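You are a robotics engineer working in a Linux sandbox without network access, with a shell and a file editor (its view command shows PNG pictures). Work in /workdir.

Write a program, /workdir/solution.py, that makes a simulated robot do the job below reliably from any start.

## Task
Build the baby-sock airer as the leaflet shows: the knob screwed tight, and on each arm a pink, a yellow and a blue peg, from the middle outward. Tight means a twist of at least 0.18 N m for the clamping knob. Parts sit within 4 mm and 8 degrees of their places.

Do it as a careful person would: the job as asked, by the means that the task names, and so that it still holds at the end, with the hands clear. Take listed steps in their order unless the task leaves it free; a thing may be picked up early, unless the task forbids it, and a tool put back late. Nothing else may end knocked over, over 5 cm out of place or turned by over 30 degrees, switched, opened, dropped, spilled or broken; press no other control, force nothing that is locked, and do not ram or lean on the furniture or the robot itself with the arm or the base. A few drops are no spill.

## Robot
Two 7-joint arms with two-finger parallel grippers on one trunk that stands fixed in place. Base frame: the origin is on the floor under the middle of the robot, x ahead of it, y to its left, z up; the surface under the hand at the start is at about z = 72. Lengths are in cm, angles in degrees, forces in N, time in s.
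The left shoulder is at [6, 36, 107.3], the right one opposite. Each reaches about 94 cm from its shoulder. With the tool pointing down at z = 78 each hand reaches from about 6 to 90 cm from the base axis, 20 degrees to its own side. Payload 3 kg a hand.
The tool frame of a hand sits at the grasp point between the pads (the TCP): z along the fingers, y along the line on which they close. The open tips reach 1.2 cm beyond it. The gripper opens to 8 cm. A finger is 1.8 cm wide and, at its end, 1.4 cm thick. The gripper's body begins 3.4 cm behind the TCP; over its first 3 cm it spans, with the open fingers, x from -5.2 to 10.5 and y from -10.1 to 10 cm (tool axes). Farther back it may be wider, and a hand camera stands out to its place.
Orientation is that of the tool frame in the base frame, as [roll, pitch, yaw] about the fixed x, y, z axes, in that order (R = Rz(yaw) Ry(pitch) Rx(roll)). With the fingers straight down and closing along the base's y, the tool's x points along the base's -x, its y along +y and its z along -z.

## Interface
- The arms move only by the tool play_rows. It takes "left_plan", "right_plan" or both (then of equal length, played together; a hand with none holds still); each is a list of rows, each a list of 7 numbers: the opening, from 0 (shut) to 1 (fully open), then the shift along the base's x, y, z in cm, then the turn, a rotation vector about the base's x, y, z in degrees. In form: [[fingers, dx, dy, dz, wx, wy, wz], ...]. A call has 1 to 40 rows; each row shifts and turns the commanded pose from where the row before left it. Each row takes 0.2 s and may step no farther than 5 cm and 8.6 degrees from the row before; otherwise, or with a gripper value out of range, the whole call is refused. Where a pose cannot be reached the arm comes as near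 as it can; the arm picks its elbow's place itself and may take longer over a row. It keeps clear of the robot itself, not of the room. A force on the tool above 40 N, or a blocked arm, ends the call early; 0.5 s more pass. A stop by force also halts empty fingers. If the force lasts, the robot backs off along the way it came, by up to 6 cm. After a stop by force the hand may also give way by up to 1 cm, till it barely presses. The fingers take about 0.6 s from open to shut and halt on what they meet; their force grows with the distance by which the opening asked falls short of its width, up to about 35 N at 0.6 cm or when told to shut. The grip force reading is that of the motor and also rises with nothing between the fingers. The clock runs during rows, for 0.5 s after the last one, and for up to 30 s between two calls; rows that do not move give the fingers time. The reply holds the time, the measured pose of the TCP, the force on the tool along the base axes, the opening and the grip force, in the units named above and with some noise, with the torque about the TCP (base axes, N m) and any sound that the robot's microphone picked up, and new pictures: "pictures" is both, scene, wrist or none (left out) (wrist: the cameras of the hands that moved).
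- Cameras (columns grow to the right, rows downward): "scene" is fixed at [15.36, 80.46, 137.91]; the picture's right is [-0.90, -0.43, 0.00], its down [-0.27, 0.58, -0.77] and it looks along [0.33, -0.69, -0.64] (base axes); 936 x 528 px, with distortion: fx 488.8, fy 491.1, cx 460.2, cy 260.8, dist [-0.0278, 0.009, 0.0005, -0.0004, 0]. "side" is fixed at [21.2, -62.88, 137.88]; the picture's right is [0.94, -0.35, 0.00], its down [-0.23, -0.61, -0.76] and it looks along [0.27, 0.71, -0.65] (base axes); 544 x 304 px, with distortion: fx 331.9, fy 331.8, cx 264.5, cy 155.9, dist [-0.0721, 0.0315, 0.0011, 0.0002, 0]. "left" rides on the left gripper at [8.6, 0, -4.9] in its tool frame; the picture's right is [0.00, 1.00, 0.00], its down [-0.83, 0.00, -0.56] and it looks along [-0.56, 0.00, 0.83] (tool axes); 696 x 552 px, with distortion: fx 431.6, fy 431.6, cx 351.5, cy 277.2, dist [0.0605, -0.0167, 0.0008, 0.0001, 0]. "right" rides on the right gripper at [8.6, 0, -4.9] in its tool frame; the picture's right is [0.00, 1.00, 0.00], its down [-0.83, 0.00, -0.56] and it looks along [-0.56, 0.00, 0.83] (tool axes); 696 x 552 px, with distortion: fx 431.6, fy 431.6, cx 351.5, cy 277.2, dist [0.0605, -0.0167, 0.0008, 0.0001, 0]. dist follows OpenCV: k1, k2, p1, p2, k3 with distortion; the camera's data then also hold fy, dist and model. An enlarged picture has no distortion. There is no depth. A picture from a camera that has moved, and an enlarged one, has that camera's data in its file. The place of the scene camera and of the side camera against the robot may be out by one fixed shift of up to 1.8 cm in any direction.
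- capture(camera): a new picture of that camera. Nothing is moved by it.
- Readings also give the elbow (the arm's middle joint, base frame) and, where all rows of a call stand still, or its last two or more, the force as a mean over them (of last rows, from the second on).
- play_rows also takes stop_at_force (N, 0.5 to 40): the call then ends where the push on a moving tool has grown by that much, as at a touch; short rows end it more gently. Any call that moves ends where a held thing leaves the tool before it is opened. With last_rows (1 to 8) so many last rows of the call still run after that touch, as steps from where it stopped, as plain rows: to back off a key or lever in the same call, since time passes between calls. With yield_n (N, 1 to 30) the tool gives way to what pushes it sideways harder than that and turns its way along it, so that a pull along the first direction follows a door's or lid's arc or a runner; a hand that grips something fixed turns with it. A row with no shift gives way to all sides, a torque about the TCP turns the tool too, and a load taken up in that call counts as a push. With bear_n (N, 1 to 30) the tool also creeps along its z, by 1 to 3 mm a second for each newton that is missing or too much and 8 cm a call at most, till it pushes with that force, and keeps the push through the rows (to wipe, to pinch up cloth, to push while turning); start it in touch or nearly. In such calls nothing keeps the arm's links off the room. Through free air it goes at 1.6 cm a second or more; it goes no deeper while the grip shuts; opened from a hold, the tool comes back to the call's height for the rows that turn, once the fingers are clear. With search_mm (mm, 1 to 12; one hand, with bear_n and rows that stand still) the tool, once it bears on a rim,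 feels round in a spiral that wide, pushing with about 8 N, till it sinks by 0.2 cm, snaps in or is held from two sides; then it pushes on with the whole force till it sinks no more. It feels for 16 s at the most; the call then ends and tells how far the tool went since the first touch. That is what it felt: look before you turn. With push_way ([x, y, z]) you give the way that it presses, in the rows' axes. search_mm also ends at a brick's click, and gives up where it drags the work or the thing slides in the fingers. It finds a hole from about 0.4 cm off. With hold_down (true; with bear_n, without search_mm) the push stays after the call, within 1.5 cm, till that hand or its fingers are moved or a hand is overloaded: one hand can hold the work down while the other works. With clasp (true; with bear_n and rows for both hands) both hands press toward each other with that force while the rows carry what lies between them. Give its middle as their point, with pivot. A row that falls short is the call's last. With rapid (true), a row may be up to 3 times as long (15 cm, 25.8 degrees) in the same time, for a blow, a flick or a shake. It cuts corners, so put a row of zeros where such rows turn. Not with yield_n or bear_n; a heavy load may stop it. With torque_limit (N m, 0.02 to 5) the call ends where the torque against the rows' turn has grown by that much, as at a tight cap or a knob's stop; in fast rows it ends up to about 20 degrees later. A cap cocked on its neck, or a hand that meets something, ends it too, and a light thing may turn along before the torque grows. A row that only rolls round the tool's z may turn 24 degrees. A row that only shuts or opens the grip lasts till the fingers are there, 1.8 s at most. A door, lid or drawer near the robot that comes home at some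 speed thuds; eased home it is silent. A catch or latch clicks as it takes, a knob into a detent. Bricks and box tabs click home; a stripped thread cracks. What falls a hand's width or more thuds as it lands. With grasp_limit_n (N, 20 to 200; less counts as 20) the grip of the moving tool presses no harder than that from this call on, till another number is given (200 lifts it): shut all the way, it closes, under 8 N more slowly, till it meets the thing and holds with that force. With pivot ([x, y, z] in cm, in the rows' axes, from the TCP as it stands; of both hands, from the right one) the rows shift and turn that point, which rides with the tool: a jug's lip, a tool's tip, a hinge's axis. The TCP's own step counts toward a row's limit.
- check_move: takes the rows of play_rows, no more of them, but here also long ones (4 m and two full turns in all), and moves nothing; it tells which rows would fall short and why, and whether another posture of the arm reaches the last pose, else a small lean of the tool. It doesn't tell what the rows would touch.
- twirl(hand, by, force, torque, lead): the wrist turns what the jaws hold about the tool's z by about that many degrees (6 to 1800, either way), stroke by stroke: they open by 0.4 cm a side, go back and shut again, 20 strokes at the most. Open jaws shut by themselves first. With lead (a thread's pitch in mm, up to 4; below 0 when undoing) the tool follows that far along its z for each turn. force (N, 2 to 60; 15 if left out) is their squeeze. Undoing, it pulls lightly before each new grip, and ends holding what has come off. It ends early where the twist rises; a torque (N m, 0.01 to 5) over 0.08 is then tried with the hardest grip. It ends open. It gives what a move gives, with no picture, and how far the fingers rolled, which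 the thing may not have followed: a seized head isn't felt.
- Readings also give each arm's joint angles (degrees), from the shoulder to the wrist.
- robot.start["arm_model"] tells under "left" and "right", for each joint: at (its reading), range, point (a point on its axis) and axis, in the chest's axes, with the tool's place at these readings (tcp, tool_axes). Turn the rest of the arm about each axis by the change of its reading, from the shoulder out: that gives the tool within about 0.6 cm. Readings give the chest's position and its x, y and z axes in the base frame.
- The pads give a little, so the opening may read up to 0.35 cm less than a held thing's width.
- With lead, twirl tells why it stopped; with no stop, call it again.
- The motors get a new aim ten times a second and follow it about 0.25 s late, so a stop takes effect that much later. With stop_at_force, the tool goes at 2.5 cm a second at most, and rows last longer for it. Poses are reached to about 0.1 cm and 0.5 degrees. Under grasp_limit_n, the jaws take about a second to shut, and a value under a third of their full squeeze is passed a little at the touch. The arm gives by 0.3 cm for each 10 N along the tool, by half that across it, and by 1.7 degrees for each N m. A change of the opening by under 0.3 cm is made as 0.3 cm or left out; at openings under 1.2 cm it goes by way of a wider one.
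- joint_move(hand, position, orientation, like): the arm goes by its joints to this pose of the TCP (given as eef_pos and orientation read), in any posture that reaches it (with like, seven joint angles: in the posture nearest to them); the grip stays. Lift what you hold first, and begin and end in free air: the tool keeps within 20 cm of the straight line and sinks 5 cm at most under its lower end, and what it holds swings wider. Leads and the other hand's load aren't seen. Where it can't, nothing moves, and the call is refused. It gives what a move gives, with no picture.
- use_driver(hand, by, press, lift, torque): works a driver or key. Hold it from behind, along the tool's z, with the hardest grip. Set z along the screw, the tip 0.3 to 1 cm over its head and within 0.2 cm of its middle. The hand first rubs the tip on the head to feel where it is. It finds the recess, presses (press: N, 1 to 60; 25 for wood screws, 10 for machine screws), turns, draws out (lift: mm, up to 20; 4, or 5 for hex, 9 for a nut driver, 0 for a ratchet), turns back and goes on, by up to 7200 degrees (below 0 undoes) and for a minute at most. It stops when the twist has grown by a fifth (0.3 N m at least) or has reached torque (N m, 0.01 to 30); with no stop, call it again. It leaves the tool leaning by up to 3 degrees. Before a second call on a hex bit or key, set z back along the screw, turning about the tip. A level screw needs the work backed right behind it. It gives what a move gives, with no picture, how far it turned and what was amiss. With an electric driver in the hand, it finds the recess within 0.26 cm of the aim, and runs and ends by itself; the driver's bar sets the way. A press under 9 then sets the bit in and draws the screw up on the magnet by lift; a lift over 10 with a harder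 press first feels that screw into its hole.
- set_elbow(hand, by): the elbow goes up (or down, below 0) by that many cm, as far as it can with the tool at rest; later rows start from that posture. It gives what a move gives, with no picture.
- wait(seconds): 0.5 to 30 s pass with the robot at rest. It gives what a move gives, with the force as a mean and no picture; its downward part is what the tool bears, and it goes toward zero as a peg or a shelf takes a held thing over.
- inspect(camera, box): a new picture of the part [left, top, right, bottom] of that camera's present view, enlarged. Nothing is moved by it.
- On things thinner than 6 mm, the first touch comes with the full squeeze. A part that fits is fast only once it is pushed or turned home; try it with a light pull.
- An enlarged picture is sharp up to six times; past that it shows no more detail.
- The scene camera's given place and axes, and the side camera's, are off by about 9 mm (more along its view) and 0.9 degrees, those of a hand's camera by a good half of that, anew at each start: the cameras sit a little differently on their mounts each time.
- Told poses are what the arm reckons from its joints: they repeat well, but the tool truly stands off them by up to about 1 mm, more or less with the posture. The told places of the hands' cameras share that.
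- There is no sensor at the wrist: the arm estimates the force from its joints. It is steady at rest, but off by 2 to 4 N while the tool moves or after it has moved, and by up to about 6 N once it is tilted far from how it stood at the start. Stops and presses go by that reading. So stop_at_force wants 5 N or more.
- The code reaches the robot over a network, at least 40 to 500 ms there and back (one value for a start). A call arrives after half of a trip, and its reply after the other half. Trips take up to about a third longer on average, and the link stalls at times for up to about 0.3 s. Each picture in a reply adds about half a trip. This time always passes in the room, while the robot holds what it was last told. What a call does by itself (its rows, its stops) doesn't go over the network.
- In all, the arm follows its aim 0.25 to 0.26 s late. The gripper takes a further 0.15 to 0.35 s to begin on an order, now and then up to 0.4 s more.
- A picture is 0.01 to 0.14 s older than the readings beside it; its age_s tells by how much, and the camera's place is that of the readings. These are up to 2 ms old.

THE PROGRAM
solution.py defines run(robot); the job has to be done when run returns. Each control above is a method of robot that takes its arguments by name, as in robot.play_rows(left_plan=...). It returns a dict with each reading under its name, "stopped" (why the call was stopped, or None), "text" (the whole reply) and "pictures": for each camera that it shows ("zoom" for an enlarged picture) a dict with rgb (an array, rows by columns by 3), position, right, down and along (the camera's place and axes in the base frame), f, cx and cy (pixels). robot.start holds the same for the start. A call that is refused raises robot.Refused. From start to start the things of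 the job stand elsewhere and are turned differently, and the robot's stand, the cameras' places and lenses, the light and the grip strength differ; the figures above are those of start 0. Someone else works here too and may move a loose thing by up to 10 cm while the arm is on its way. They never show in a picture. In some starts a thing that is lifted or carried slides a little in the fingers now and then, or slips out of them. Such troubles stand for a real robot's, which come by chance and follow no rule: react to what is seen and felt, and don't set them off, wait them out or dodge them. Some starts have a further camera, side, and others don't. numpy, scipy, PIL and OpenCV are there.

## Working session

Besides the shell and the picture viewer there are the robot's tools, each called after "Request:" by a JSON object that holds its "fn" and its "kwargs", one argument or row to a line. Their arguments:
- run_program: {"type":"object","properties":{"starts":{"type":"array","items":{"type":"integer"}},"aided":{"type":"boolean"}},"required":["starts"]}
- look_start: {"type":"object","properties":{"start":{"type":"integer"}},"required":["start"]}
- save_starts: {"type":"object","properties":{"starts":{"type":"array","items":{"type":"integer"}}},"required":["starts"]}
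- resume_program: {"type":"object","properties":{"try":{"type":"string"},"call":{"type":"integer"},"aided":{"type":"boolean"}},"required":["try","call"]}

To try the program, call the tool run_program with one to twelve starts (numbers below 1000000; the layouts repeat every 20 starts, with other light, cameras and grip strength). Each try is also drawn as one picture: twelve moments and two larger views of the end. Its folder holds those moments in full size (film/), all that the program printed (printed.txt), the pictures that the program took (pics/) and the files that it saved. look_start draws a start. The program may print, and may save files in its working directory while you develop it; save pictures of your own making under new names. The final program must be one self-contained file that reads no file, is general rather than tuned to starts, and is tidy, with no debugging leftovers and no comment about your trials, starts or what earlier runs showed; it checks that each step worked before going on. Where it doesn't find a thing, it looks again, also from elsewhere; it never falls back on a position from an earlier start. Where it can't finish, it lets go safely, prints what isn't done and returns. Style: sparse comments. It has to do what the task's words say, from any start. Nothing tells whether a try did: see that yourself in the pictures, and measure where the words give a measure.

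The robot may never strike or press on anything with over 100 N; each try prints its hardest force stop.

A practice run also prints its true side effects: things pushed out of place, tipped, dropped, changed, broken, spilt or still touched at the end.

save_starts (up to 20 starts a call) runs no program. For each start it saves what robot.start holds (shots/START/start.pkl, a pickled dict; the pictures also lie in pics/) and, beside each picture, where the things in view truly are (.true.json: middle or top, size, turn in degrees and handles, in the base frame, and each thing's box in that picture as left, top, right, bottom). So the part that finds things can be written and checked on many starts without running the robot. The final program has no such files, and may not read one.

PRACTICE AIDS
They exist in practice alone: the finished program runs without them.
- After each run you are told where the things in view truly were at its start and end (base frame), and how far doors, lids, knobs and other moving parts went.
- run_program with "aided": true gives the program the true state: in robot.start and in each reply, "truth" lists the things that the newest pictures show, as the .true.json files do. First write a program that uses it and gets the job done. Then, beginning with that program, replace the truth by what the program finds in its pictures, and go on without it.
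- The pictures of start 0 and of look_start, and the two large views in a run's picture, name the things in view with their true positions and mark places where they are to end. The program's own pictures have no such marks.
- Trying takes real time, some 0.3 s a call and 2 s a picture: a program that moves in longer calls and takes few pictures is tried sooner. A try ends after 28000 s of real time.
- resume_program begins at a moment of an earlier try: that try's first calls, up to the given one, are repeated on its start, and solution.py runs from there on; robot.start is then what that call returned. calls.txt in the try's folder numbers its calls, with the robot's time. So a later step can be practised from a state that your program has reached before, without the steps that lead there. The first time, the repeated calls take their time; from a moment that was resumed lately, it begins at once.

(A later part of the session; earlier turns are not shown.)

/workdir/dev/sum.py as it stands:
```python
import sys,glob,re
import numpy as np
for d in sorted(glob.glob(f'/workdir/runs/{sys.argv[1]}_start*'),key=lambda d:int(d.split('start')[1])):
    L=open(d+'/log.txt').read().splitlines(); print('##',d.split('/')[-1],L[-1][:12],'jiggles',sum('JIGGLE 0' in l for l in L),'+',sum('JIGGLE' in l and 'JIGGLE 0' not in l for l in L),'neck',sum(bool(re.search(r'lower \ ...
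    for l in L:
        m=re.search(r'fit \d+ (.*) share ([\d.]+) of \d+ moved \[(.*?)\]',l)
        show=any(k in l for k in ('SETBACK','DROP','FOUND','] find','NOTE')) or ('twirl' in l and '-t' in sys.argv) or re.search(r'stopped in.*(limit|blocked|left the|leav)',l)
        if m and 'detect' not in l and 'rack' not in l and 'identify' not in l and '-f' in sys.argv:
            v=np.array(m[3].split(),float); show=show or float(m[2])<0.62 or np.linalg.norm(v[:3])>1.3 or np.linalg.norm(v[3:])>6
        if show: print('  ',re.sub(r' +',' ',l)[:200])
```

Request:
{"fn": "run_program", "kwargs": {
  "starts": [21,23,25,26,27,28,32,35,36,37,38,42]
}}

```text
start 21: the program ran to its end; ended at 406 s after 170 calls; force stops 0; side effects: none; picture: runs/034_start21/film.png
truly, at the start (base frame, cm): weighted airer foot middle [49.7, 7.1, 74.3], turned 63.0 degrees; drip dish middle [52.5, 42.9, 73.4], turned -91.0 degrees; square mast middle [38.4, 31.1, 80.8], turned -91.0 degrees; square hub middle [38.7, 45.6, 73.6], turned 112.0 degrees; airer arm middle [54.6, -18.2, 74.4], turned -4.0 degrees; pink hanging peg middle [37.1, -24.1, 76.4], turned -94.0 degrees; yellow hanging peg middle [42.9, -20.5, 76.4], turned -94.0 degrees; blue hanging peg middle [37.6, -16.1, 76.4], turned -94.0 degrees; airer arm middle [54.2, -24.2, 74.4], turned -4.0 degrees; pink hanging peg middle [36.3, -36.1, 76.4], turned -94.0 degrees; yellow hanging peg middle [42.1, -32.5, 76.4], turned -94.0 degrees; blue hanging peg middle [36.8, -28.1, 76.4], turned -94.0 degrees; airer arm middle [53.9, -30.2, 74.4], turned -4.0 degrees; pink hanging peg middle [42.6, -24.5, 76.4], turned -94.0 degrees; yellow hanging peg middle [37.3, -20.1, 76.4], turned -94.0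 degrees; blue hanging peg middle [43.1, -16.5, 76.4], turned -94.0 degrees
truly, at the end (base frame, cm): weighted airer foot middle [49.7, 7.1, 74.3], turned 62.0 degrees; drip dish middle [49.7, 7.1, 74.5], turned -119.0 degrees; square mast middle [49.7, 7.3, 82.0], turned -118.0 degrees; square hub middle [49.8, 7.4, 86.8], turned 61.0 degrees; airer arm middle [56.4, 3.7, 87.3], turned -29.0 degrees; pink hanging peg middle [37.1, -24.1, 76.4], turned -94.0 degrees; yellow hanging peg middle [42.9, -20.5, 76.4], turned -94.0 degrees; blue hanging peg middle [37.6, -16.1, 76.4], turned -94.0 degrees; airer arm middle [40.9, -2.1, 73.5], turned -66.0 degrees; pink hanging peg middle [36.3, -36.1, 76.4], turned -94.0 degrees; yellow hanging peg middle [42.1, -32.5, 76.4], turned -94.0 degrees; blue hanging peg middle [36.8, -28.1, 76.4], turned -94.0 degrees; airer arm middle [53.5, 14.0, 87.0], turned 61.0 degrees; pink hanging peg middle [42.6, -24.5, 76.4], turned -94.0 degrees; yellow hanging peg middle [37.3, -20.1, 76.4], turned -94.0 degrees; blue hanging peg middle [43.1, -16.5, 76.4], turned -94.0 degrees
Not finished: no hand can take the arm to its place. Still to be fitted: 1 x arm, 1 x knob, 4 x pink peg, 4 x yellow peg, 4 x blue peg.
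real time 964

start 23: the program ran to its end; ended at 333 s after 99 calls; force stops 0; side effects: none; picture: runs/034_start23/film.png
truly, at the start (base frame, cm): weighted airer foot middle [50.2, 8.2, 74.3], turned 162.0 degrees; drip dish middle [51.4, 44.0, 73.4], turned -89.0 degrees; square mast middle [37.8, 31.7, 80.8], turned -89.0 degrees; square hub middle [36.2, 47.0, 73.6], turned 104.0 degrees; airer arm middle [51.4, -12.0, 74.4], turned 1.0 degrees; pink hanging peg middle [34.4, -19.2, 76.4], turned -89.0 degrees; yellow hanging peg middle [39.9, -15.1, 76.4], turned -89.0 degrees; blue hanging peg middle [34.3, -11.2, 76.4], turned -89.0 degrees; airer arm middle [51.5, -18.0, 74.4], turned 1.0 degrees; pink hanging peg middle [34.5, -31.2, 76.4], turned -89.0 degrees; yellow hanging peg middle [40.1, -27.1, 76.4], turned -89.0 degrees; blue hanging peg middle [34.4, -23.2, 76.4], turned -89.0 degrees; airer arm middle [51.6, -24.0, 74.4], turned 1.0 degrees; pink hanging peg middle [40.0, -19.1, 76.4], turned -89.0 degrees; yellow hanging peg middle [34.3, -15.2, 76.4], turned -89.0 degrees; blue hanging peg middle [39.9, -11.1, 76.4], turned -89.0 degrees
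truly, at the end (base frame, cm): weighted airer foot middle [50.2, 8.2, 74.3], turned 162.0 degrees; drip dish middle [50.2, 8.1, 74.5], turned -156.0 degrees; square mast middle [41.3, 25.2, 81.8], turned -80.0 degrees; square hub middle [36.5, 41.6, 73.6], turned 114.0 degrees; airer arm middle [51.4, -12.0, 74.4], turned 1.0 degrees; yellow hanging peg middle [39.9, -15.1, 76.4], turned -89.0 degrees; blue hanging peg middle [34.3, -11.2, 76.4], turned -89.0 degrees; airer arm middle [51.5, -18.0, 74.4], turned 1.0 degrees; pink hanging peg middle [34.5, -31.2, 76.4], turned -89.0 degrees; yellow hanging peg middle [40.1, -27.1, 76.4], turned -89.0 degrees; airer arm middle [51.6, -24.0, 74.4], turned 1.0 degrees; pink hanging peg middle [40.0, -19.1, 76.4], turned -89.0 degrees; blue hanging peg middle [39.9, -11.1, 76.4], turned -89.0 degrees; airer arm middle [51.7, -30.0, 74.4], turned 1.0 degrees; pink hanging peg middle [40.1, -31.1, 76.4], turned -89.0 degrees; yellow hanging peg middle [34.5, -27.2, 76.4], turned -89.0 degrees
Not finished: the mast cannot be found. Still to be fitted: 1 x mast, 1 x hub, 4 x arm, 1 x knob, 4 x pink peg, 4 x yellow peg, 4 x blue peg.
real time 719

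start 25: the program ran to its end; ended at 151 s after 49 calls; force stops 0; side effects: none; picture: runs/034_start25/film.png
truly, at the start (base frame, cm): weighted airer foot middle [49.2, 8.3, 74.3], turned 83.0 degrees; drip dish middle [51.9, 46.5, 73.4], turned -93.0 degrees; square mast middle [37.3, 35.3, 80.8], turned -93.0 degrees; square hub middle [38.9, 52.7, 73.6], turned 166.0 degrees; airer arm middle [52.0, -11.0, 74.4], turned 4.0 degrees; pink hanging peg middle [35.4, -19.1, 76.4], turned -86.0 degrees; yellow hanging peg middle [40.7, -14.8, 76.4], turned -86.0 degrees; blue hanging peg middle [34.9, -11.1, 76.4], turned -86.0 degrees; airer arm middle [52.4, -17.0, 74.4], turned 4.0 degrees; pink hanging peg middle [36.2, -31.1, 76.4], turned -86.0 degrees; yellow hanging peg middle [41.5, -26.7, 76.4], turned -86.0 degrees; blue hanging peg middle [35.7, -23.1, 76.4], turned -86.0 degrees; airer arm middle [52.9, -22.9, 74.4], turned 4.0 degrees; pink hanging peg middle [41.0, -18.7, 76.4], turned -86.0 degrees; yellow hanging peg middle [35.1, -15.1, 76.4], turned -86.0 degrees; blue hanging peg middle [40.4, -10.8, 76.4], turned -86.0 degrees
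truly, at the end (base frame, cm): weighted airer foot middle [49.2, 8.3, 74.3], turned 83.0 degrees; drip dish middle [49.2, 8.2, 74.5], turned -146.0 degrees; square mast middle [39.5, 16.7, 73.5], turned -16.0 degrees; square hub middle [38.9, 52.7, 73.6], turned 166.0 degrees; airer arm middle [52.0, -11.0, 74.4], turned 4.0 degrees; pink hanging peg middle [35.4, -19.1, 76.4], turned -86.0 degrees; yellow hanging peg middle [40.7, -14.8, 76.4], turned -86.0 degrees; blue hanging peg middle [34.9, -11.1, 76.4], turned -86.0 degrees; airer arm middle [52.4, -17.0, 74.4], turned 4.0 degrees; pink hanging peg middle [36.2, -31.1, 76.4], turned -86.0 degrees; yellow hanging peg middle [41.5, -26.7, 76.4], turned -86.0 degrees; blue hanging peg middle [35.7, -23.1, 76.4], turned -86.0 degrees; airer arm middle [52.9, -22.9, 74.4], turned 4.0 degrees; pink hanging peg middle [41.0, -18.7, 76.4], turned -86.0 degrees; yellow hanging peg middle [35.1, -15.1, 76.4], turned -86.0 degrees; blue hanging peg middle [40.4, -10.8, 76.4], turned -86.0 degrees
Not finished: no hand can take the mast to its place. Still to be fitted: 1 x mast, 1 x hub, 4 x arm, 1 x knob, 4 x pink peg, 4 x yellow peg, 4 x blue peg.
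real time 325

start 26: the program ran to its end; ended at 803 s after 331 calls; force stops 0; side effects: none; picture: runs/034_start26/film.png
truly, at the start (base frame, cm): weighted airer foot middle [52.5, -0.6, 74.3], turned -157.0 degrees; drip dish middle [56.9, 43.7, 73.4], turned -90.0 degrees; square mast middle [43.0, 31.7, 80.8], turned -90.0 degrees; square hub middle [43.3, 42.8, 73.6], turned 81.0 degrees; airer arm middle [60.9, -17.9, 74.4], turned -4.0 degrees; pink hanging peg middle [43.2, -23.6, 76.4], turned -94.0 degrees; yellow hanging peg middle [49.1, -20.0, 76.4], turned -94.0 degrees; blue hanging peg middle [43.9, -15.6, 76.4], turned -94.0 degrees; airer arm middle [60.4, -23.9, 74.4], turned -4.0 degrees; pink hanging peg middle [42.3, -35.5, 76.4], turned -94.0 degrees; yellow hanging peg middle [48.2, -32.0, 76.4], turned -94.0 degrees; blue hanging peg middle [42.9, -27.6, 76.4], turned -94.0 degrees; airer arm middle [60.0, -29.9, 74.4], turned -4.0 degrees; pink hanging peg middle [48.8, -24.0, 76.4], turned -94.0 degrees; yellow hanging peg middle [43.6, -19.6, 76.4], turned -94.0 degrees; blue hanging peg middle [49.5, -16.0, 76.4], turned -94.0 degrees
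truly, at the end (base frame, cm): weighted airer foot middle [52.3, -0.5, 74.3], turned -161.0 degrees; drip dish middle [52.3, -0.5, 74.5], turned -161.0 degrees; square mast middle [52.3, -0.5, 81.9], turned -161.0 degrees; square hub middle [52.3, -0.4, 86.8], turned 18.0 degrees; airer arm middle [54.5, -7.7, 87.4], turned -73.0 degrees; pink hanging peg middle [53.9, -5.8, 86.6], turned -73.0 degrees; yellow hanging peg middle [60.8, 2.4, 86.6], turned -162.0 degrees; blue hanging peg middle [64.0, 3.4, 86.6], turned -162.0 degrees; airer arm middle [59.4, 1.9, 87.4], turned 18.0 degrees; pink hanging peg middle [46.9, -2.2, 86.7], turned 18.0 degrees; yellow hanging peg middle [43.7, -3.2, 86.7], turned 18.0 degrees; blue hanging peg middle [48.6, 11.4, 86.6], turned -73.0 degrees; airer arm middle [50.0, 6.8, 87.4], turned 107.0 degrees; pink hanging peg middle [50.6, 4.9, 86.6], turned -73.0 degrees; yellow hanging peg middle [49.6, 8.1, 86.6], turned -73.0 degrees; blue hanging peg middle [49.0, -18.8, 79.5], turned -95.0 degrees
Not finished: no hand can take the blue peg to its place. Still to be fitted: 1 x blue peg.
real time 1974

start 27: the program ran to its end; ended at 1000 s after 402 calls; force stops 0; side effects: none; picture: runs/034_start27/film.png
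truly, at the start (base frame, cm): weighted airer foot middle [47.7, 11.4, 74.3], turned 52.0 degrees; drip dish middle [52.1, 43.5, 73.4], turned -91.0 degrees; square mast middle [38.0, 31.8, 80.8], turned -91.0 degrees; square hub middle [37.3, 39.2, 73.6], turned -129.0 degrees; airer arm middle [54.8, -12.0, 74.4], turned -1.0 degrees; pink hanging peg middle [37.5, -18.8, 76.4], turned -91.0 degrees; yellow hanging peg middle [43.2, -14.8, 76.4], turned -91.0 degrees; blue hanging peg middle [37.6, -10.8, 76.4], turned -91.0 degrees; airer arm middle [54.7, -18.0, 74.4], turned -1.0 degrees; pink hanging peg middle [37.4, -30.8, 76.4], turned -91.0 degrees; yellow hanging peg middle [43.0, -26.8, 76.4], turned -91.0 degrees; blue hanging peg middle [37.5, -22.8, 76.4], turned -91.0 degrees; airer arm middle [54.6, -24.0, 74.4], turned -1.0 degrees; pink hanging peg middle [43.1, -18.8, 76.4], turned -91.0 degrees; yellow hanging peg middle [37.6, -14.8, 76.4], turned -91.0 degrees; blue hanging peg middle [43.2, -10.8, 76.4], turned -91.0 degrees
truly, at the end (base frame, cm): weighted airer foot middle [47.7, 11.4, 74.3], turned 51.0 degrees; drip dish middle [47.7, 11.4, 74.5], turned -134.0 degrees; square mast middle [47.7, 11.5, 81.9], turned -129.0 degrees; square hub middle [47.7, 11.5, 86.8], turned -129.0 degrees; airer arm middle [53.6, 6.7, 87.4], turned -40.0 degrees; pink hanging peg middle [44.2, 7.2, 86.6], turned -128.0 degrees; yellow hanging peg middle [53.5, 18.5, 86.6], turned -130.0 degrees; blue hanging peg middle [39.9, 1.9, 86.7], turned -129.0 degrees; airer arm middle [41.9, 16.3, 87.4], turned 140.0 degrees; pink hanging peg middle [43.4, 15.1, 86.6], turned -40.0 degrees; yellow hanging peg middle [40.9, 17.2, 86.6], turned -40.0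 degrees; blue hanging peg middle [38.2, 19.4, 86.6], turned -40.0 degrees; airer arm middle [43.0, 5.6, 87.4], turned -129.0 degrees; pink hanging peg middle [51.3, 15.8, 86.6], turned -129.0 degrees; yellow hanging peg middle [42.1, 4.5, 86.6], turned -129.0 degrees; blue hanging peg middle [55.6, 21.0, 86.6], turned -129.0 degrees
real time 2798

start 28: the program ran to its end; ended at 681 s after 265 calls; force stops 0; side effects: airer yellow peg0 is still touched; picture: runs/034_start28/film.png
truly, at the start (base frame, cm): weighted airer foot middle [40.8, 6.8, 74.3], turned -45.0 degrees; drip dish middle [46.4, 38.9, 73.4], turned -87.0 degrees; square mast middle [33.1, 26.2, 80.8], turned -87.0 degrees; square hub middle [32.4, 41.0, 73.6], turned 43.0 degrees; airer arm middle [49.4, -17.5, 74.4], turned 0.0 degrees; pink hanging peg middle [32.2, -24.5, 76.4], turned -90.0 degrees; yellow hanging peg middle [37.8, -20.5, 76.4], turned -90.0 degrees; blue hanging peg middle [32.2, -16.5, 76.4], turned -90.0 degrees; airer arm middle [49.4, -23.5, 74.4], turned 0.0 degrees; pink hanging peg middle [32.2, -36.5, 76.4], turned -90.0 degrees; yellow hanging peg middle [37.8, -32.5, 76.4], turned -90.0 degrees; blue hanging peg middle [32.2, -28.5, 76.4], turned -90.0 degrees; airer arm middle [49.4, -29.5, 74.4], turned 0.0 degrees; pink hanging peg middle [37.8, -24.5, 76.4], turned -90.0 degrees; yellow hanging peg middle [32.2, -20.5, 76.4], turned -90.0 degrees; blue hanging peg middle [37.8, -16.5, 76.4], turned -90.0 degrees
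truly, at the end (base frame, cm): weighted airer foot middle [40.9, 6.8, 74.3], turned -45.0 degrees; drip dish middle [40.9, 6.8, 74.5], turned -133.0 degrees; square mast middle [40.9, 6.8, 81.9], turned -45.0 degrees; square hub middle [40.9, 6.8, 86.8], turned -47.0 degrees; airer arm middle [35.3, 1.7, 87.4], turned -137.0 degrees; pink hanging peg middle [37.1, 11.0, 86.6], turned -47.0 degrees; yellow hanging peg middle [11.4, 2.6, 14.9], turned 167.0 degrees; blue hanging peg middle [32.2, -16.5, 76.4], turned -90.0 degrees; airer arm middle [46.0, 1.2, 87.4], turned -48.0 degrees; pink hanging peg middle [44.6, 2.7, 86.6], turned -48.0 degrees; yellow hanging peg middle [37.7, -32.5, 76.4], turned -90.0 degrees; blue hanging peg middle [32.1, -28.5, 76.4], turned -90.0 degrees; airer arm middle [46.4, 11.9, 87.4], turned 43.0 degrees; pink hanging peg middle [36.7, 3.0, 86.6], turned -137.0 degrees; yellow hanging peg middle [32.1, -20.5, 76.4], turned -90.0 degrees; blue hanging peg middle [37.7, -16.6, 76.4], turned -90.0 degrees
Not finished: the yellow peg cannot be found. Still to be fitted: 4 x yellow peg, 4 x blue peg.
real time 1575

start 32: the program ran to its end; ended at 440 s after 195 calls; force stops 0; side effects: none; picture: runs/034_start32/film.png
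truly, at the start (base frame, cm): weighted airer foot middle [52.0, 13.2, 74.3], turned -154.0 degrees; drip dish middle [52.0, 44.4, 73.4], turned -90.0 degrees; square mast middle [38.0, 32.5, 80.8], turned -90.0 degrees; square hub middle [37.0, 48.1, 73.6], turned -125.0 degrees; airer arm middle [52.5, -10.2, 74.4], turned 8.0 degrees; pink hanging peg middle [36.5, -19.5, 76.4], turned -82.0 degrees; yellow hanging peg middle [41.5, -14.7, 76.4], turned -82.0 degrees; blue hanging peg middle [35.4, -11.5, 76.4], turned -82.0 degrees; airer arm middle [53.3, -16.2, 74.4], turned 8.0 degrees; pink hanging peg middle [38.1, -31.3, 76.4], turned -82.0 degrees; yellow hanging peg middle [43.1, -26.6, 76.4], turned -82.0 degrees; blue hanging peg middle [37.0, -23.4, 76.4], turned -82.0 degrees; airer arm middle [54.1, -22.1, 74.4], turned 8.0 degrees; pink hanging peg middle [42.0, -18.7, 76.4], turned -82.0 degrees; yellow hanging peg middle [35.9, -15.5, 76.4], turned -82.0 degrees; blue hanging peg middle [41.0, -10.8, 76.4], turned -82.0 degrees
truly, at the end (base frame, cm): weighted airer foot middle [52.0, 13.2, 74.3], turned -154.0 degrees; drip dish middle [52.0, 13.3, 74.5], turned -110.0 degrees; square mast middle [52.0, 13.2, 81.9], turned -154.0 degrees; square hub middle [52.0, 13.3, 86.8], turned -154.0 degrees; airer arm middle [58.8, 16.6, 87.2], turned 26.0 degrees; pink hanging peg middle [36.5, -19.5, 76.4], turned -82.0 degrees; yellow hanging peg middle [41.5, -14.7, 76.4], turned -82.0 degrees; blue hanging peg middle [35.4, -11.5, 76.4], turned -82.0 degrees; airer arm middle [55.3, 6.5, 87.3], turned -64.0 degrees; pink hanging peg middle [38.1, -31.3, 76.4], turned -82.0 degrees; yellow hanging peg middle [43.1, -26.6, 76.4], turned -82.0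 degrees; blue hanging peg middle [37.0, -23.4, 76.4], turned -82.0 degrees; airer arm middle [48.6, 20.1, 87.3], turned 116.0 degrees; pink hanging peg middle [42.0, -18.7, 76.4], turned -82.0 degrees; yellow hanging peg middle [35.9, -15.5, 76.4], turned -82.0 degrees; blue hanging peg middle [41.0, -10.8, 76.4], turned -82.0 degrees
Not finished: no hand can take the knob to its place. Still to be fitted: 1 x knob, 4 x pink peg, 4 x yellow peg, 4 x blue peg.
real time 934

start 35: the program ran to its end; ended at 722 s after 203 calls; force stops 0; side effects: none; picture: runs/034_start35/film.png
truly, at the start (base frame, cm): weighted airer foot middle [51.9, 12.5, 74.3], turned 105.0 degrees; drip dish middle [56.3, 44.9, 73.4], turned -86.0 degrees; square mast middle [43.3, 31.9, 80.8], turned -86.0 degrees; square hub middle [42.3, 44.4, 73.6], turned -86.0 degrees; airer arm middle [59.8, -13.0, 74.4], turned -6.0 degrees; pink hanging peg middle [42.0, -18.2, 76.4], turned -96.0 degrees; yellow hanging peg middle [48.0, -14.8, 76.4], turned -96.0 degrees; blue hanging peg middle [42.9, -10.2, 76.4], turned -96.0 degrees; airer arm middle [59.2, -19.0, 74.4], turned -6.0 degrees; pink hanging peg middle [40.8, -30.1, 76.4], turned -96.0 degrees; yellow hanging peg middle [46.8, -26.7, 76.4], turned -96.0 degrees; blue hanging peg middle [41.6, -22.1, 76.4], turned -96.0 degrees; airer arm middle [58.6, -24.9, 74.4], turned -6.0 degrees; pink hanging peg middle [47.6, -18.8, 76.4], turned -96.0 degrees; yellow hanging peg middle [42.5, -14.2, 76.4], turned -96.0 degrees; blue hanging peg middle [48.5, -10.8, 76.4], turned -96.0 degrees
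truly, at the end (base frame, cm): weighted airer foot middle [51.9, 12.5, 74.3], turned 104.0 degrees; drip dish middle [52.0, 12.5, 74.5], turned -116.0 degrees; square mast middle [51.9, 12.5, 81.9], turned -76.0 degrees; square hub middle [52.0, 12.5, 86.8], turned -167.0 degrees; airer arm middle [59.3, 14.3, 87.3], turned 13.0 degrees; pink hanging peg middle [42.0, -18.2, 76.4], turned -96.0 degrees; yellow hanging peg middle [48.0, -14.8, 76.4], turned -96.0 degrees; airer arm middle [53.7, 5.2, 87.3], turned -77.0 degrees; pink hanging peg middle [40.8, -30.1, 76.4], turned -96.0 degrees; yellow hanging peg middle [46.8, -26.7, 76.4], turned -96.0 degrees; blue hanging peg middle [41.6, -22.1, 76.4], turned -96.0 degrees; airer arm middle [50.2, 19.9, 87.2], turned 103.0 degrees; yellow hanging peg middle [42.5, -14.2, 76.4], turned -96.0 degrees; blue hanging peg middle [48.5, -10.8, 76.4], turned -96.0 degrees; airer arm middle [44.6, 10.8, 87.2], turned -167.0 degrees; pink hanging peg middle [46.3, -30.7, 76.4], turned -96.0 degrees
Not finished: the knob is screwed down but does not tighten. Still to be fitted: 1 x knob, 4 x pink peg, 4 x yellow peg, 4 x blue peg.
real time 1649

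start 36: the program ran to its end; ended at 294 s after 133 calls; force stops 0; side effects: none; picture: runs/034_start36/film.png
truly, at the start (base frame, cm): weighted airer foot middle [49.0, 14.6, 74.3], turned 116.0 degrees; drip dish middle [52.2, 46.2, 73.4], turned -91.0 degrees; square mast middle [38.1, 34.4, 80.8], turned -91.0 degrees; square hub middle [37.9, 42.9, 73.6], turned -4.0 degrees; airer arm middle [51.9, -11.7, 74.4], turned -1.0 degrees; pink hanging peg middle [34.6, -18.4, 76.4], turned -91.0 degrees; yellow hanging peg middle [40.3, -14.5, 76.4], turned -91.0 degrees; blue hanging peg middle [34.8, -10.4, 76.4], turned -91.0 degrees; airer arm middle [51.8, -17.7, 74.4], turned -1.0 degrees; pink hanging peg middle [34.5, -30.4, 76.4], turned -91.0 degrees; yellow hanging peg middle [40.1, -26.5, 76.4], turned -91.0 degrees; blue hanging peg middle [34.6, -22.4, 76.4], turned -91.0 degrees; airer arm middle [51.7, -23.7, 74.4], turned -1.0 degrees; pink hanging peg middle [40.2, -18.5, 76.4], turned -91.0 degrees; yellow hanging peg middle [34.7, -14.4, 76.4], turned -91.0 degrees; blue hanging peg middle [40.4, -10.5, 76.4], turned -91.0 degrees
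truly, at the end (base frame, cm): weighted airer foot middle [49.0, 14.6, 74.3], turned 116.0 degrees; drip dish middle [49.0, 14.5, 74.5], turned -110.0 degrees; square mast middle [49.0, 14.6, 82.0], turned -154.0 degrees; square hub middle [49.0, 14.5, 86.8], turned -64.0 degrees; airer arm middle [55.8, 17.8, 87.3], turned 26.0 degrees; pink hanging peg middle [34.6, -18.4, 76.4], turned -91.0 degrees; yellow hanging peg middle [40.3, -14.5, 76.4], turned -91.0 degrees; blue hanging peg middle [34.8, -10.4, 76.4], turned -91.0 degrees; airer arm middle [53.4, -1.2, 73.5], turned 53.0 degrees; pink hanging peg middle [34.5, -30.4, 76.4], turned -91.0 degrees; yellow hanging peg middle [40.1, -26.5, 76.4], turned -91.0 degrees; blue hanging peg middle [34.6, -22.4, 76.4], turned -91.0 degrees; airer arm middle [52.3, 7.7, 87.1], turned -64.0 degrees; pink hanging peg middle [40.2, -18.5, 76.4], turned -91.0 degrees; yellow hanging peg middle [34.7, -14.4, 76.4], turned -91.0 degrees; blue hanging peg middle [40.4, -10.5, 76.4], turned -91.0 degrees
Not finished: no hand can take the arm to its place. Still to be fitted: 1 x arm, 1 x knob, 4 x pink peg, 4 x yellow peg, 4 x blue peg.
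real time 649

start 37: the program ran to its end; ended at 328 s after 122 calls; force stops 0; side effects: none; picture: runs/034_start37/film.png
truly, at the start (base frame, cm): weighted airer foot middle [48.8, 6.8, 74.3], turned 67.0 degrees; drip dish middle [53.0, 45.0, 73.4], turned -90.0 degrees; square mast middle [39.1, 33.0, 80.8], turned -90.0 degrees; square hub middle [37.7, 49.5, 73.6], turned -66.0 degrees; airer arm middle [53.4, -13.0, 74.4], turned 1.0 degrees; pink hanging peg middle [36.4, -20.4, 76.4], turned -89.0 degrees; yellow hanging peg middle [41.9, -16.3, 76.4], turned -89.0 degrees; blue hanging peg middle [36.2, -12.4, 76.4], turned -89.0 degrees; airer arm middle [53.5, -19.0, 74.4], turned 1.0 degrees; pink hanging peg middle [36.7, -32.4, 76.4], turned -89.0 degrees; yellow hanging peg middle [42.2, -28.3, 76.4], turned -89.0 degrees; blue hanging peg middle [36.5, -24.4, 76.4], turned -89.0 degrees; airer arm middle [53.7, -25.0, 74.4], turned 1.0 degrees; pink hanging peg middle [42.0, -20.3, 76.4], turned -89.0 degrees; yellow hanging peg middle [36.3, -16.4, 76.4], turned -89.0 degrees; blue hanging peg middle [41.8, -12.3, 76.4], turned -89.0 degrees
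truly, at the end (base frame, cm): weighted airer foot middle [48.8, 6.8, 74.3], turned 67.0 degrees; drip dish middle [48.7, 6.9, 74.5], turned -114.0 degrees; square mast middle [48.8, 6.9, 82.0], turned -113.0 degrees; square hub middle [48.8, 7.0, 86.8], turned -113.0 degrees; airer arm middle [49.2, -6.6, 73.0], turned -42.0 degrees; pink hanging peg middle [36.4, -20.4, 76.4], turned -89.0 degrees; yellow hanging peg middle [41.9, -16.3, 76.4], turned -89.0 degrees; blue hanging peg middle [36.2, -12.4, 76.4], turned -89.0 degrees; airer arm middle [51.8, 14.0, 87.0], turned 68.0 degrees; pink hanging peg middle [36.7, -32.4, 76.4], turned -89.0 degrees; yellow hanging peg middle [42.2, -28.3, 76.4], turned -89.0 degrees; blue hanging peg middle [36.5, -24.4, 76.4], turned -89.0 degrees; airer arm middle [55.8, 4.2, 87.3], turned -23.0 degrees; pink hanging peg middle [42.0, -20.3, 76.4], turned -89.0 degrees; yellow hanging peg middle [36.3, -16.4, 76.4], turned -89.0 degrees; blue hanging peg middle [41.8, -12.3, 76.4], turned -89.0 degrees
Not finished: no hand can take the arm to its place. Still to be fitted: 1 x arm, 1 x knob, 4 x pink peg, 4 x yellow peg, 4 x blue peg.
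real time 788

start 38: the program ran to its end; ended at 940 s after 336 calls; force stops 0; side effects: none; picture: runs/034_start38/film.png
truly, at the start (base frame, cm): weighted airer foot middle [55.4, 25.8, 74.3], turned -34.0 degrees; drip dish middle [57.0, 55.1, 73.4], turned -92.0 degrees; square mast middle [42.8, 43.5, 80.8], turned -92.0 degrees; square hub middle [42.8, 59.3, 73.6], turned -3.0 degrees; airer arm middle [58.8, -0.1, 74.4], turned 4.0 degrees; pink hanging peg middle [42.1, -8.2, 76.4], turned -86.0 degrees; yellow hanging peg middle [47.5, -3.8, 76.4], turned -86.0 degrees; blue hanging peg middle [41.6, -0.2, 76.4], turned -86.0 degrees; airer arm middle [59.2, -6.1, 74.4], turned 4.0 degrees; pink hanging peg middle [42.9, -20.2, 76.4], turned -86.0 degrees; yellow hanging peg middle [48.2, -15.8, 76.4], turned -86.0 degrees; blue hanging peg middle [42.4, -12.2, 76.4], turned -86.0 degrees; airer arm middle [59.6, -12.1, 74.4], turned 4.0 degrees; pink hanging peg middle [47.7, -7.8, 76.4], turned -86.0 degrees; yellow hanging peg middle [41.9, -4.2, 76.4], turned -86.0 degrees; blue hanging peg middle [47.2, 0.2, 76.4], turned -86.0 degrees
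truly, at the end (base frame, cm): weighted airer foot middle [55.3, 25.7, 74.3], turned -38.0 degrees; drip dish middle [55.3, 25.7, 74.5], turned -130.0 degrees; square mast middle [55.3, 25.6, 81.9], turned -129.0 degrees; square hub middle [55.3, 25.6, 86.8], turned -39.0 degrees; airer arm middle [61.1, 20.9, 87.4], turned -39.0 degrees; pink hanging peg middle [59.6, 22.1, 86.6], turned -39.0 degrees; yellow hanging peg middle [61.0, 32.6, 86.7], turned -130.0 degrees; blue hanging peg middle [47.5, 16.0, 86.6], turned -127.0 degrees; airer arm middle [50.5, 19.7, 87.4], turned -129.0 degrees; pink hanging peg middle [58.8, 30.0, 86.7], turned 51.0 degrees; yellow hanging peg middle [48.3, 31.3, 86.6], turned -40.0 degrees; blue hanging peg middle [64.9, 17.8, 86.6], turned -39.0 degrees; airer arm middle [49.4, 30.4, 87.4], turned 141.0 degrees; pink hanging peg middle [51.8, 21.3, 86.6], turned -129.0 degrees; yellow hanging peg middle [49.7, 18.6, 86.6], turned -128.0 degrees; blue hanging peg middle [52.4, 2.9, 73.7], turned 96.0 degrees
Not finished: no hand can take the blue peg to its place. Still to be fitted: 1 x blue peg.
real time 2505

start 42: the program ran to its end; ended at 1043 s after 365 calls; force stops 0; side effects: none; picture: runs/034_start42/film.png
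truly, at the start (base frame, cm): weighted airer foot middle [45.8, -2.9, 74.3], turned 129.0 degrees; drip dish middle [46.3, 36.5, 73.4], turned -84.0 degrees; square mast middle [33.7, 23.1, 80.8], turned -84.0 degrees; square hub middle [32.3, 35.5, 73.6], turned -84.0 degrees; airer arm middle [49.5, -22.9, 74.4], turned -2.0 degrees; pink hanging peg middle [32.1, -29.3, 76.4], turned -92.0 degrees; yellow hanging peg middle [37.8, -25.5, 76.4], turned -92.0 degrees; blue hanging peg middle [32.4, -21.3, 76.4], turned -92.0 degrees; airer arm middle [49.3, -28.9, 74.4], turned -2.0 degrees; pink hanging peg middle [31.6, -41.3, 76.4], turned -92.0 degrees; yellow hanging peg middle [37.4, -37.5, 76.4], turned -92.0 degrees; blue hanging peg middle [31.9, -33.3, 76.4], turned -92.0 degrees; airer arm middle [49.0, -34.9, 74.4], turned -2.0 degrees; pink hanging peg middle [37.7, -29.5, 76.4], turned -92.0 degrees; yellow hanging peg middle [32.2, -25.3, 76.4], turned -92.0 degrees; blue hanging peg middle [38.0, -21.5, 76.4], turned -92.0 degrees
truly, at the end (base frame, cm): weighted airer foot middle [45.7, -2.9, 74.3], turned 129.0 degrees; drip dish middle [45.7, -2.9, 74.5], turned -136.0 degrees; square mast middle [45.7, -2.9, 81.9], turned -52.0 degrees; square hub middle [45.7, -2.9, 86.8], turned -143.0 degrees; airer arm middle [50.2, -9.0, 87.4], turned -53.0 degrees; pink hanging peg middle [49.1, -7.4, 86.6], turned -53.0 degrees; yellow hanging peg middle [40.2, 4.3, 86.6], turned -53.0 degrees; blue hanging peg middle [35.8, -10.5, 86.6], turned -143.0 degrees; airer arm middle [41.1, 3.1, 87.4], turned 128.0 degrees; pink hanging peg middle [41.2, -6.3, 86.6], turned 38.0 degrees; yellow hanging peg middle [51.1, -10.1, 86.6], turned -53.0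 degrees; blue hanging peg middle [38.1, 6.9, 86.6], turned -52.0 degrees; airer arm middle [51.7, 1.6, 87.4], turned 37.0 degrees; pink hanging peg middle [42.3, 1.5, 86.6], turned -53.0 degrees; yellow hanging peg middle [52.8, 2.5, 86.6], turned -143.0 degrees; blue hanging peg middle [53.2, -12.9, 86.7], turned -53.0 degrees
real time 2791
```

```bash
cd /workdir && ls && python3 dev/sum.py 034 | head -150
```

```text
dev
pics
runs
shots
solution.py
src
src_011
src_012
src_027
src_029
src_031
src_033
src_034
start0
## 034_start21 [170 406]    jiggles 0 + 0 neck 4
   [55 104] NOTE inject arm 0.05 [ 54.54 -19.63 90.82]
   [58 108] DROP arm [ 54.54 -19.54 90.85]
   [58 108] SETBACK the arm left the fingers
   [58 108] find arm [ 54.54 -19.54 90.85]
   [64 144] FOUND arm [ 55.51 -23.56 74.4 ] tilt 0 yaw -3
   [130 246] SETBACK the arm is not in its place
   [130 246] find arm [46.34 0.61 87.72]
   [143 297] FOUND arm [45.07 1.89 76.9 ] tilt 165 yaw -100
   [143 297] NOTE pinch right [ 8.93 0. -0.34] [-0.21 0. 0.98] 8
   [150 314] NOTE meet 1.6 [5.64 0. 0.96] [-0.57 -0. -0.82]
   [153 327] NOTE taker miss [ 0.04 0.06 0.05 0.07 0.09 -0.05]
   [157 336] SETBACK the arm could not be passed from hand to hand
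   [161 349] find arm [45.29 1.57 78.54]
   [168 391] FOUND arm [40.83 -2.13 71.5 ] tilt 2 yaw -66
   [168 391] NOTE Not finished: no hand can take the arm to its place
## 034_start23 [99 333]     jiggles 0 + 0 neck 0
   [29 76] . play_ l 8 [45.55 16.93 91.98] F [-1.8 -1.1 -1.7] w 0.0 q [ 38 -2 -9 145 -18 42 -58] stopped in row 4 (left hand): the held thing left the tool; the commanded p 
   [29 76] DROP mast [45.56 17. 86.19]
   [29 76] SETBACK the mast left the fingers
   [29 76] find mast [45.56 17. 86.19]
   [97 321] NOTE Not finished: the mast cannot be found
## 034_start25 [49 151]     jiggles 0 + 0 neck 0
   [28 74] NOTE inject mast 0.3 [41.61 25.29 86.7 ]
   [31 78] DROP mast [41.61 25.36 86.72]
   [31 78] SETBACK the mast left the fingers
   [31 78] find mast [41.61 25.36 86.72]
   [41 116] SETBACK the left hand did not get there (out of reach)
   [41 116] find mast [41.61 25.36 86.72]
   [47 141] FOUND mast [39.47 16.75 73.48] tilt 88 yaw 168
   [47 141] NOTE Not finished: no hand can take the mast to its place
## 034_start26 [331 802]    jiggles 4 + 0 neck 9
   [103 198] NOTE inject arm 0.1 [ 57.89 -32.26 94.73]
   [106 201] DROP arm [ 57.83 -32.26 94.71]
   [106 201] SETBACK the arm left the fingers
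   [106 201] find arm [ 57.83 -32.26 94.71]
   [112 239] FOUND arm [ 58.19 -32.09 73.72] tilt 16 yaw 24
   [154 462] NOTE airer 0.84 [-0.51 0.15 -0.05 -0.34 0.11 -8.38]
   [312 759] NOTE inject blue peg 0.02 [ 48.87 -15.16 95.84]
   [315 762] DROP blue peg [ 48.85 -15.17 95.8 ]
   [315 762] SETBACK the blue peg left the fingers
   [315 762] find blue peg [ 48.85 -15.17 95.8 ]
   [329 790] FOUND blue peg [ 48.91 -18.85 79.45] tilt 84 yaw -97
   [329 790] NOTE Not finished: no hand can take the blue peg to its place
## 034_start27 [402 1000]   jiggles 9 + 3 neck 10
   [28 64] NOTE inject mast 0.15 [40.82 26.03 86.62]
   [31 68] DROP mast [40.84 25.99 86.65]
   [31 68] SETBACK the mast left the fingers
   [31 68] find mast [40.84 25.99 86.65]
   [37 90] FOUND mast [40.86 25.97 80.31] tilt 0 yaw 13
   [42 102] DROP mast [40.9 25.97 84. ]
   [42 102] SETBACK the mast left the fingers
   [42 102] find mast [40.9 25.97 84. ]
   [48 126] FOUND mast [41.16 26.16 80.38] tilt 0 yaw 16
   [71 169] NOTE caught hub
   [88 197] NOTE inject arm 0.15 [52.6 -8.74 94.71]
   [91 201] DROP arm [52.6 -8.77 94.75]
   [91 201] SETBACK the arm left the fingers
   [91 201] find arm [52.6 -8.77 94.75]
   [98 244] FOUND arm [57.17 -1.18 73.34] tilt 91 yaw -16
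   [98 244] NOTE pinch left [2.7 0.5 0.49] [ 0. -1. 0.] 1
   [105 262] NOTE meet 10.0 [10.97 -0. 1.02] [-0.34 0. -0.94]
   [108 273] NOTE taker miss [ 0.06 -0.02 0.08 0.05 -0. -0. ]
   [182 388] NOTE inject knob 0.02 [54.11 25.72 92.35]
   [185 392] DROP knob [54.11 25.7 92.38]
   [185 392] SETBACK the knob left the fingers
   [185 392] find knob [54.11 25.7 92.38]
   [191 404] FOUND knob [53.94 26.34 73.99] tilt 11 yaw -2
   [215 604] NOTE airer 0.83 [-0.09 -0.1 -0.07 -0.05 0.29 -3.45]
   [400 996] NOTE doubtful []
## 034_start28 [265 681]    jiggles 3 + 0 neck 7
   [30 63] NOTE inject mast 0.5 [36.79 16.51 86.78]
   [33 67] DROP mast [36.78 16.5 86.75]
   [33 67] SETBACK the mast left the fingers
   [33 67] find mast [36.78 16.5 86.75]
   [39 90] FOUND mast [36.84 16.49 80.24] tilt 0 yaw 24
   [153 430] NOTE airer 0.81 [-0.08 -0.05 -0.06 0.02 0.16 -1.32]
   [217 574] NOTE inject yellow peg 0.1 [ 37.27 -16.31 95.91]
   [220 578] DROP yellow peg [ 37.27 -16.32 95.91]
   [220 578] SETBACK the yellow peg left the fingers
   [220 578] find yellow peg [ 37.27 -16.32 95.91]
   [247 643] SETBACK the right hand did not get there (out of reach)
   [247 643] find yellow peg [ 37.27 -16.32 95.91]
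   [263 676] NOTE Not finished: the yellow peg cannot be found
## 034_start32 [195 440]    jiggles 0 + 0 neck 4
   [40 86] NOTE inject hub 0.05 [37.84 45.82 92. ]
   [43 90] DROP hub [37.96 45.8 91.99]
   [43 90] SETBACK the hub left the fingers
   [43 90] find hub [37.96 45.8 91.99]
   [49 100] FOUND hub [37.9 45.82 73.54] tilt 0 yaw 137
   [118 219] NOTE inject arm 0.02 [ 53.83 -19.2 94.75]
   [121 223] DROP arm [ 53.8 -19.16 94.76]
   [121 223] SETBACK the arm left the fingers
   [121 223] find arm [ 53.8 -19.16 94.76]
   [127 260] FOUND arm [ 50.46 -19.47 74.43] tilt 0 yaw 5
   [138 288] . play_ l 19 [ 51.03 -11.7 92.95] F [1.5 0.7 0.4] w 0.0 q [ 21 31 29 101 -19 53 -94] stopped in row 6 (left hand): the held thing left the tool; the commanded p {'heard': 'thud'}
   [138 288] DROP arm [ 51.35 -11.52 91.19]
   [138 288] SETBACK the arm left the fingers
   [138 288] find arm [ 51.35 -11.52 91.19]
   [148 338] FOUND arm [ 51.15 -12.44 73.95] tilt 17 yaw 17
   [172 388] NOTE inject knob 0.15 [55.33 27.79 92.31]
   [175 391] DROP knob [55.34 27.78 92.32]
   [175 391] SETBACK the knob left the fingers
   [175 391] find knob [55.34 27.78 92.32]
   [181 401] FOUND knob [61.31 23.5 73.59] tilt 107 yaw 79
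   [181 401] NOTE pinch left [-0.43 -0.25 -0.84] [0.51 0.29 0.81] 38
   [187 419] SETBACK the fingers missed the knob
   [187 419] find knob [61.26 23.45 73.7 ]
   [193 429] FOUND knob [61.21 22.05 73.5 ] tilt 108 yaw 157
   [193 429] NOTE Not finished: no hand can take the knob to its place
## 034_start35 [203 722]    jiggles 0 + 0 neck 4
   [74 139] NOTE inject arm 0.02 [ 57.36 -29.26 94.67]
   [77 142] DROP arm [ 57.4 -29.21 94.7 ]
   [77 142] SETBACK the arm left the fingers
   [77 142] find arm [ 57.4 -29.21 94.7 ]
   [83 179] FOUND arm [ 56.21 -29.05 73.96] tilt 17 yaw 8
   [104 219] SETBACK the fingers did not get round the arm (stopped in row 10 (right hand): the force on the tool changed by as much as was asked; the commanded pose now lies on the row's line, as far al
   [110 229] NOTE inject arm 0.05 [ 57.07 -22.88 94.65]
   [113 232] DROP arm [ 57.09 -22.88 94.66]
   [113 232] SETBACK the arm left the fingers
   [113 232] find arm [ 57.09 -22.88 94.66]
   [119 271] FOUND arm [ 57.53 -23.76 73.75] tilt 15 yaw 19
   [159 347] NOTE inject knob 0.1 [59.54 29.01 92.23]
   [162 351] DROP knob [59.55 29.04 92.22]
   [162 351] SETBACK the knob left the fingers
   [162 351] find knob [59.55 29.04 92.22]
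   [168 360] FOUND knob [59.44 33.81 73.49] tilt 179 yaw 179
   [168 360] NOTE pinch left [ 0.03 -0.1 -0.64] [-0.05 0.2 0.98] 11
   [174 370] NOTE meet 1.8 [ 0.32 -0. 1.8 ] [-0.57 0. -0.82]
   [177 382] NOTE taker miss [ 0.04 0.01 0.1 0.09 0.13 -0.24]
   [201 717] NOTE Not finished: the knob is screwed down but does not tighten
## 034_start36 [133 294]    jiggles 0 + 0 neck 3
   [42 94] NOTE inject hub 0.1 [39.3 39.35 92.11]
   [45 98] DROP hub [39.26 39.3 92.1 ]
   [45 98] SETBACK the hub left the fingers
   [45 98] find hub [39.26 39.3 92.1 ]
   [51 110] FOUND hub [39.3 39.26 73.55] tilt 0 yaw 79
   [89 179] NOTE inject arm 0.5 [48.58 3.17 94.64]
   [92 183] DROP arm [48.61 3.13 94.63]
   [92 183] SETBACK the arm left the fingers
   [92 183] find arm [48.61 3.13 94.63]
   [98 222] FOUND arm [53.35 -1.24 73.45] tilt 178 yaw 53
   [131 286] NOTE Not finished: no hand can take the arm to its place
## 034_start37 [122 328]    jiggles 0 + 0 neck 3
   [55 132] NOTE inject arm 0.3 [50.7 -8.61 94.64]
   [58 137] DROP arm [50.69 -8.59 94.64]
   [58 137] SETBACK the arm left the fingers
   [58 137] find arm [50.69 -8.59 94.64]
   [65 181] FOUND arm [49.16 -6.66 72.99] tilt 9 yaw -42
   [120 313] NOTE Not finished: no hand can take the arm to its placeException ignored on flushing sys.stdout:
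BrokenPipeError: [Errno 32] Broken pipe
```

```bash
cd /workdir && wc -l src/*.py && cat dev/make.sh && cat dev/x_drop.py
```

```text
    16 src/00_head.py
    23 src/05_dev.py
    57 src/10_geom.py
   243 src/20_shapes.py
   261 src/30_vision.py
    67 src/40_kin.py
   202 src/50_hand.py
   105 src/60_parts.py
   263 src/70_world.py
   841 src/80_build.py
  2078 total
#!/bin/bash
cd /workdir
if [ "$1" = final ]; then cat src/*.py | grep -v '#DEV' > solution.py; else cat src/*.py $1 > solution.py; fi
python3 -c "import ast;ast.parse(open('/workdir/solution.py').read())" && wc -l solution.py

PLANS = {(49.7, 7.2, 38.4, 31.1): {('arm', 1): 0.05, ('knob', 1): 0.05, ('blue peg', 4): 0.05}, (50.2, 8.2, 37.8, 31.7): {('arm', 2): 0.1, ('knob', 1): 0.1, ('blue peg', 4): 0.1}, (49.2, 8.3, 37.4, 35.2): {('mast', 1): 0.3, ('arm', 3): 0.05, ('knob', 1): 0.12}, (52.5, -0.6, 43.0, 31.7): {('arm', 4): 0.1, ('blue peg', 4): 0.02}, (47.7, 11.4, 38.0, 31.8): {('mast', 1): 0.15, ('arm', 1): 0.15, ('knob', 1): 0.02}, (40.8, 6.8, 33.1, 26.2): {('mast', 1): 0.5, ('yellow peg', 1): 0.1}, (52.0, 13.2, 38.1, 32.5): {('hub', 1): 0.05, ('arm', 4): 0.02, ('knob', 1): 0.15}, (51.9, 12.5, 43.3, 31.9): {('arm', 2): 0.02, ('arm', 4): 0.05, ('knob', 1): 0.1}, (49.0, 14.6, 38.1, 34.4): {('hub', 1): 0.1, ('arm', 2): 0.5, ('knob', 1): 0.2}, (48.8, 6.8, 39.1, 33.0): {('arm', 1): 0.3, ('knob', 1): 0.07}, (55.4, 25.8, 42.8, 43.5): {('knob', 1): 0.15, ('blue peg', 4): 0.2}, (45.8, -2.9, 33.7, 23.1): {('mast', 1): 0.4, ('arm', 3): 0.2, ('knob', 1): 0.25}}
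COUNT = {}
def dev_drop(b, option):
    hand, part = option.hand, option.part
    if 'plan' not in DEV:
        here = np.r_[b.table.named('foot')[0].middle[:2], b.table.named('mast')[0].middle[:2]]
        DEV['plan'] = PLANS[min(PLANS, key=lambda k: norm(here - k))]
    seen = COUNT.setdefault(part.name, [])
    if part in seen: return
    seen.append(part)
    how = DEV['plan'].get((part.name, len(seen)))
    if how is None: return
    if how < 0:
        hand.follow(rows_between(hand.aim, shift(z=how) @ hand.aim, pace=0.6), stop_at_force=6)
    elif how:
        goal = option.joint.goal(option.joint.marks[0] + 2) @ inv(part.local)
        way = b.way_to(hand, goal)
        far = norm((goal - hand.aim)[:2, 3])
        n = next(i for i, p in enumerate(way) if norm((p - hand.aim)[:2, 3]) >= how * far)
        hand.follow(way[:n + 1])
    log('NOTE inject', part.name, how, part.middle)
    hand.grip(part.width + 1.2); hand.call('wait', seconds=0.5); hand.grip(0)
    b.check_hold(hand)
```

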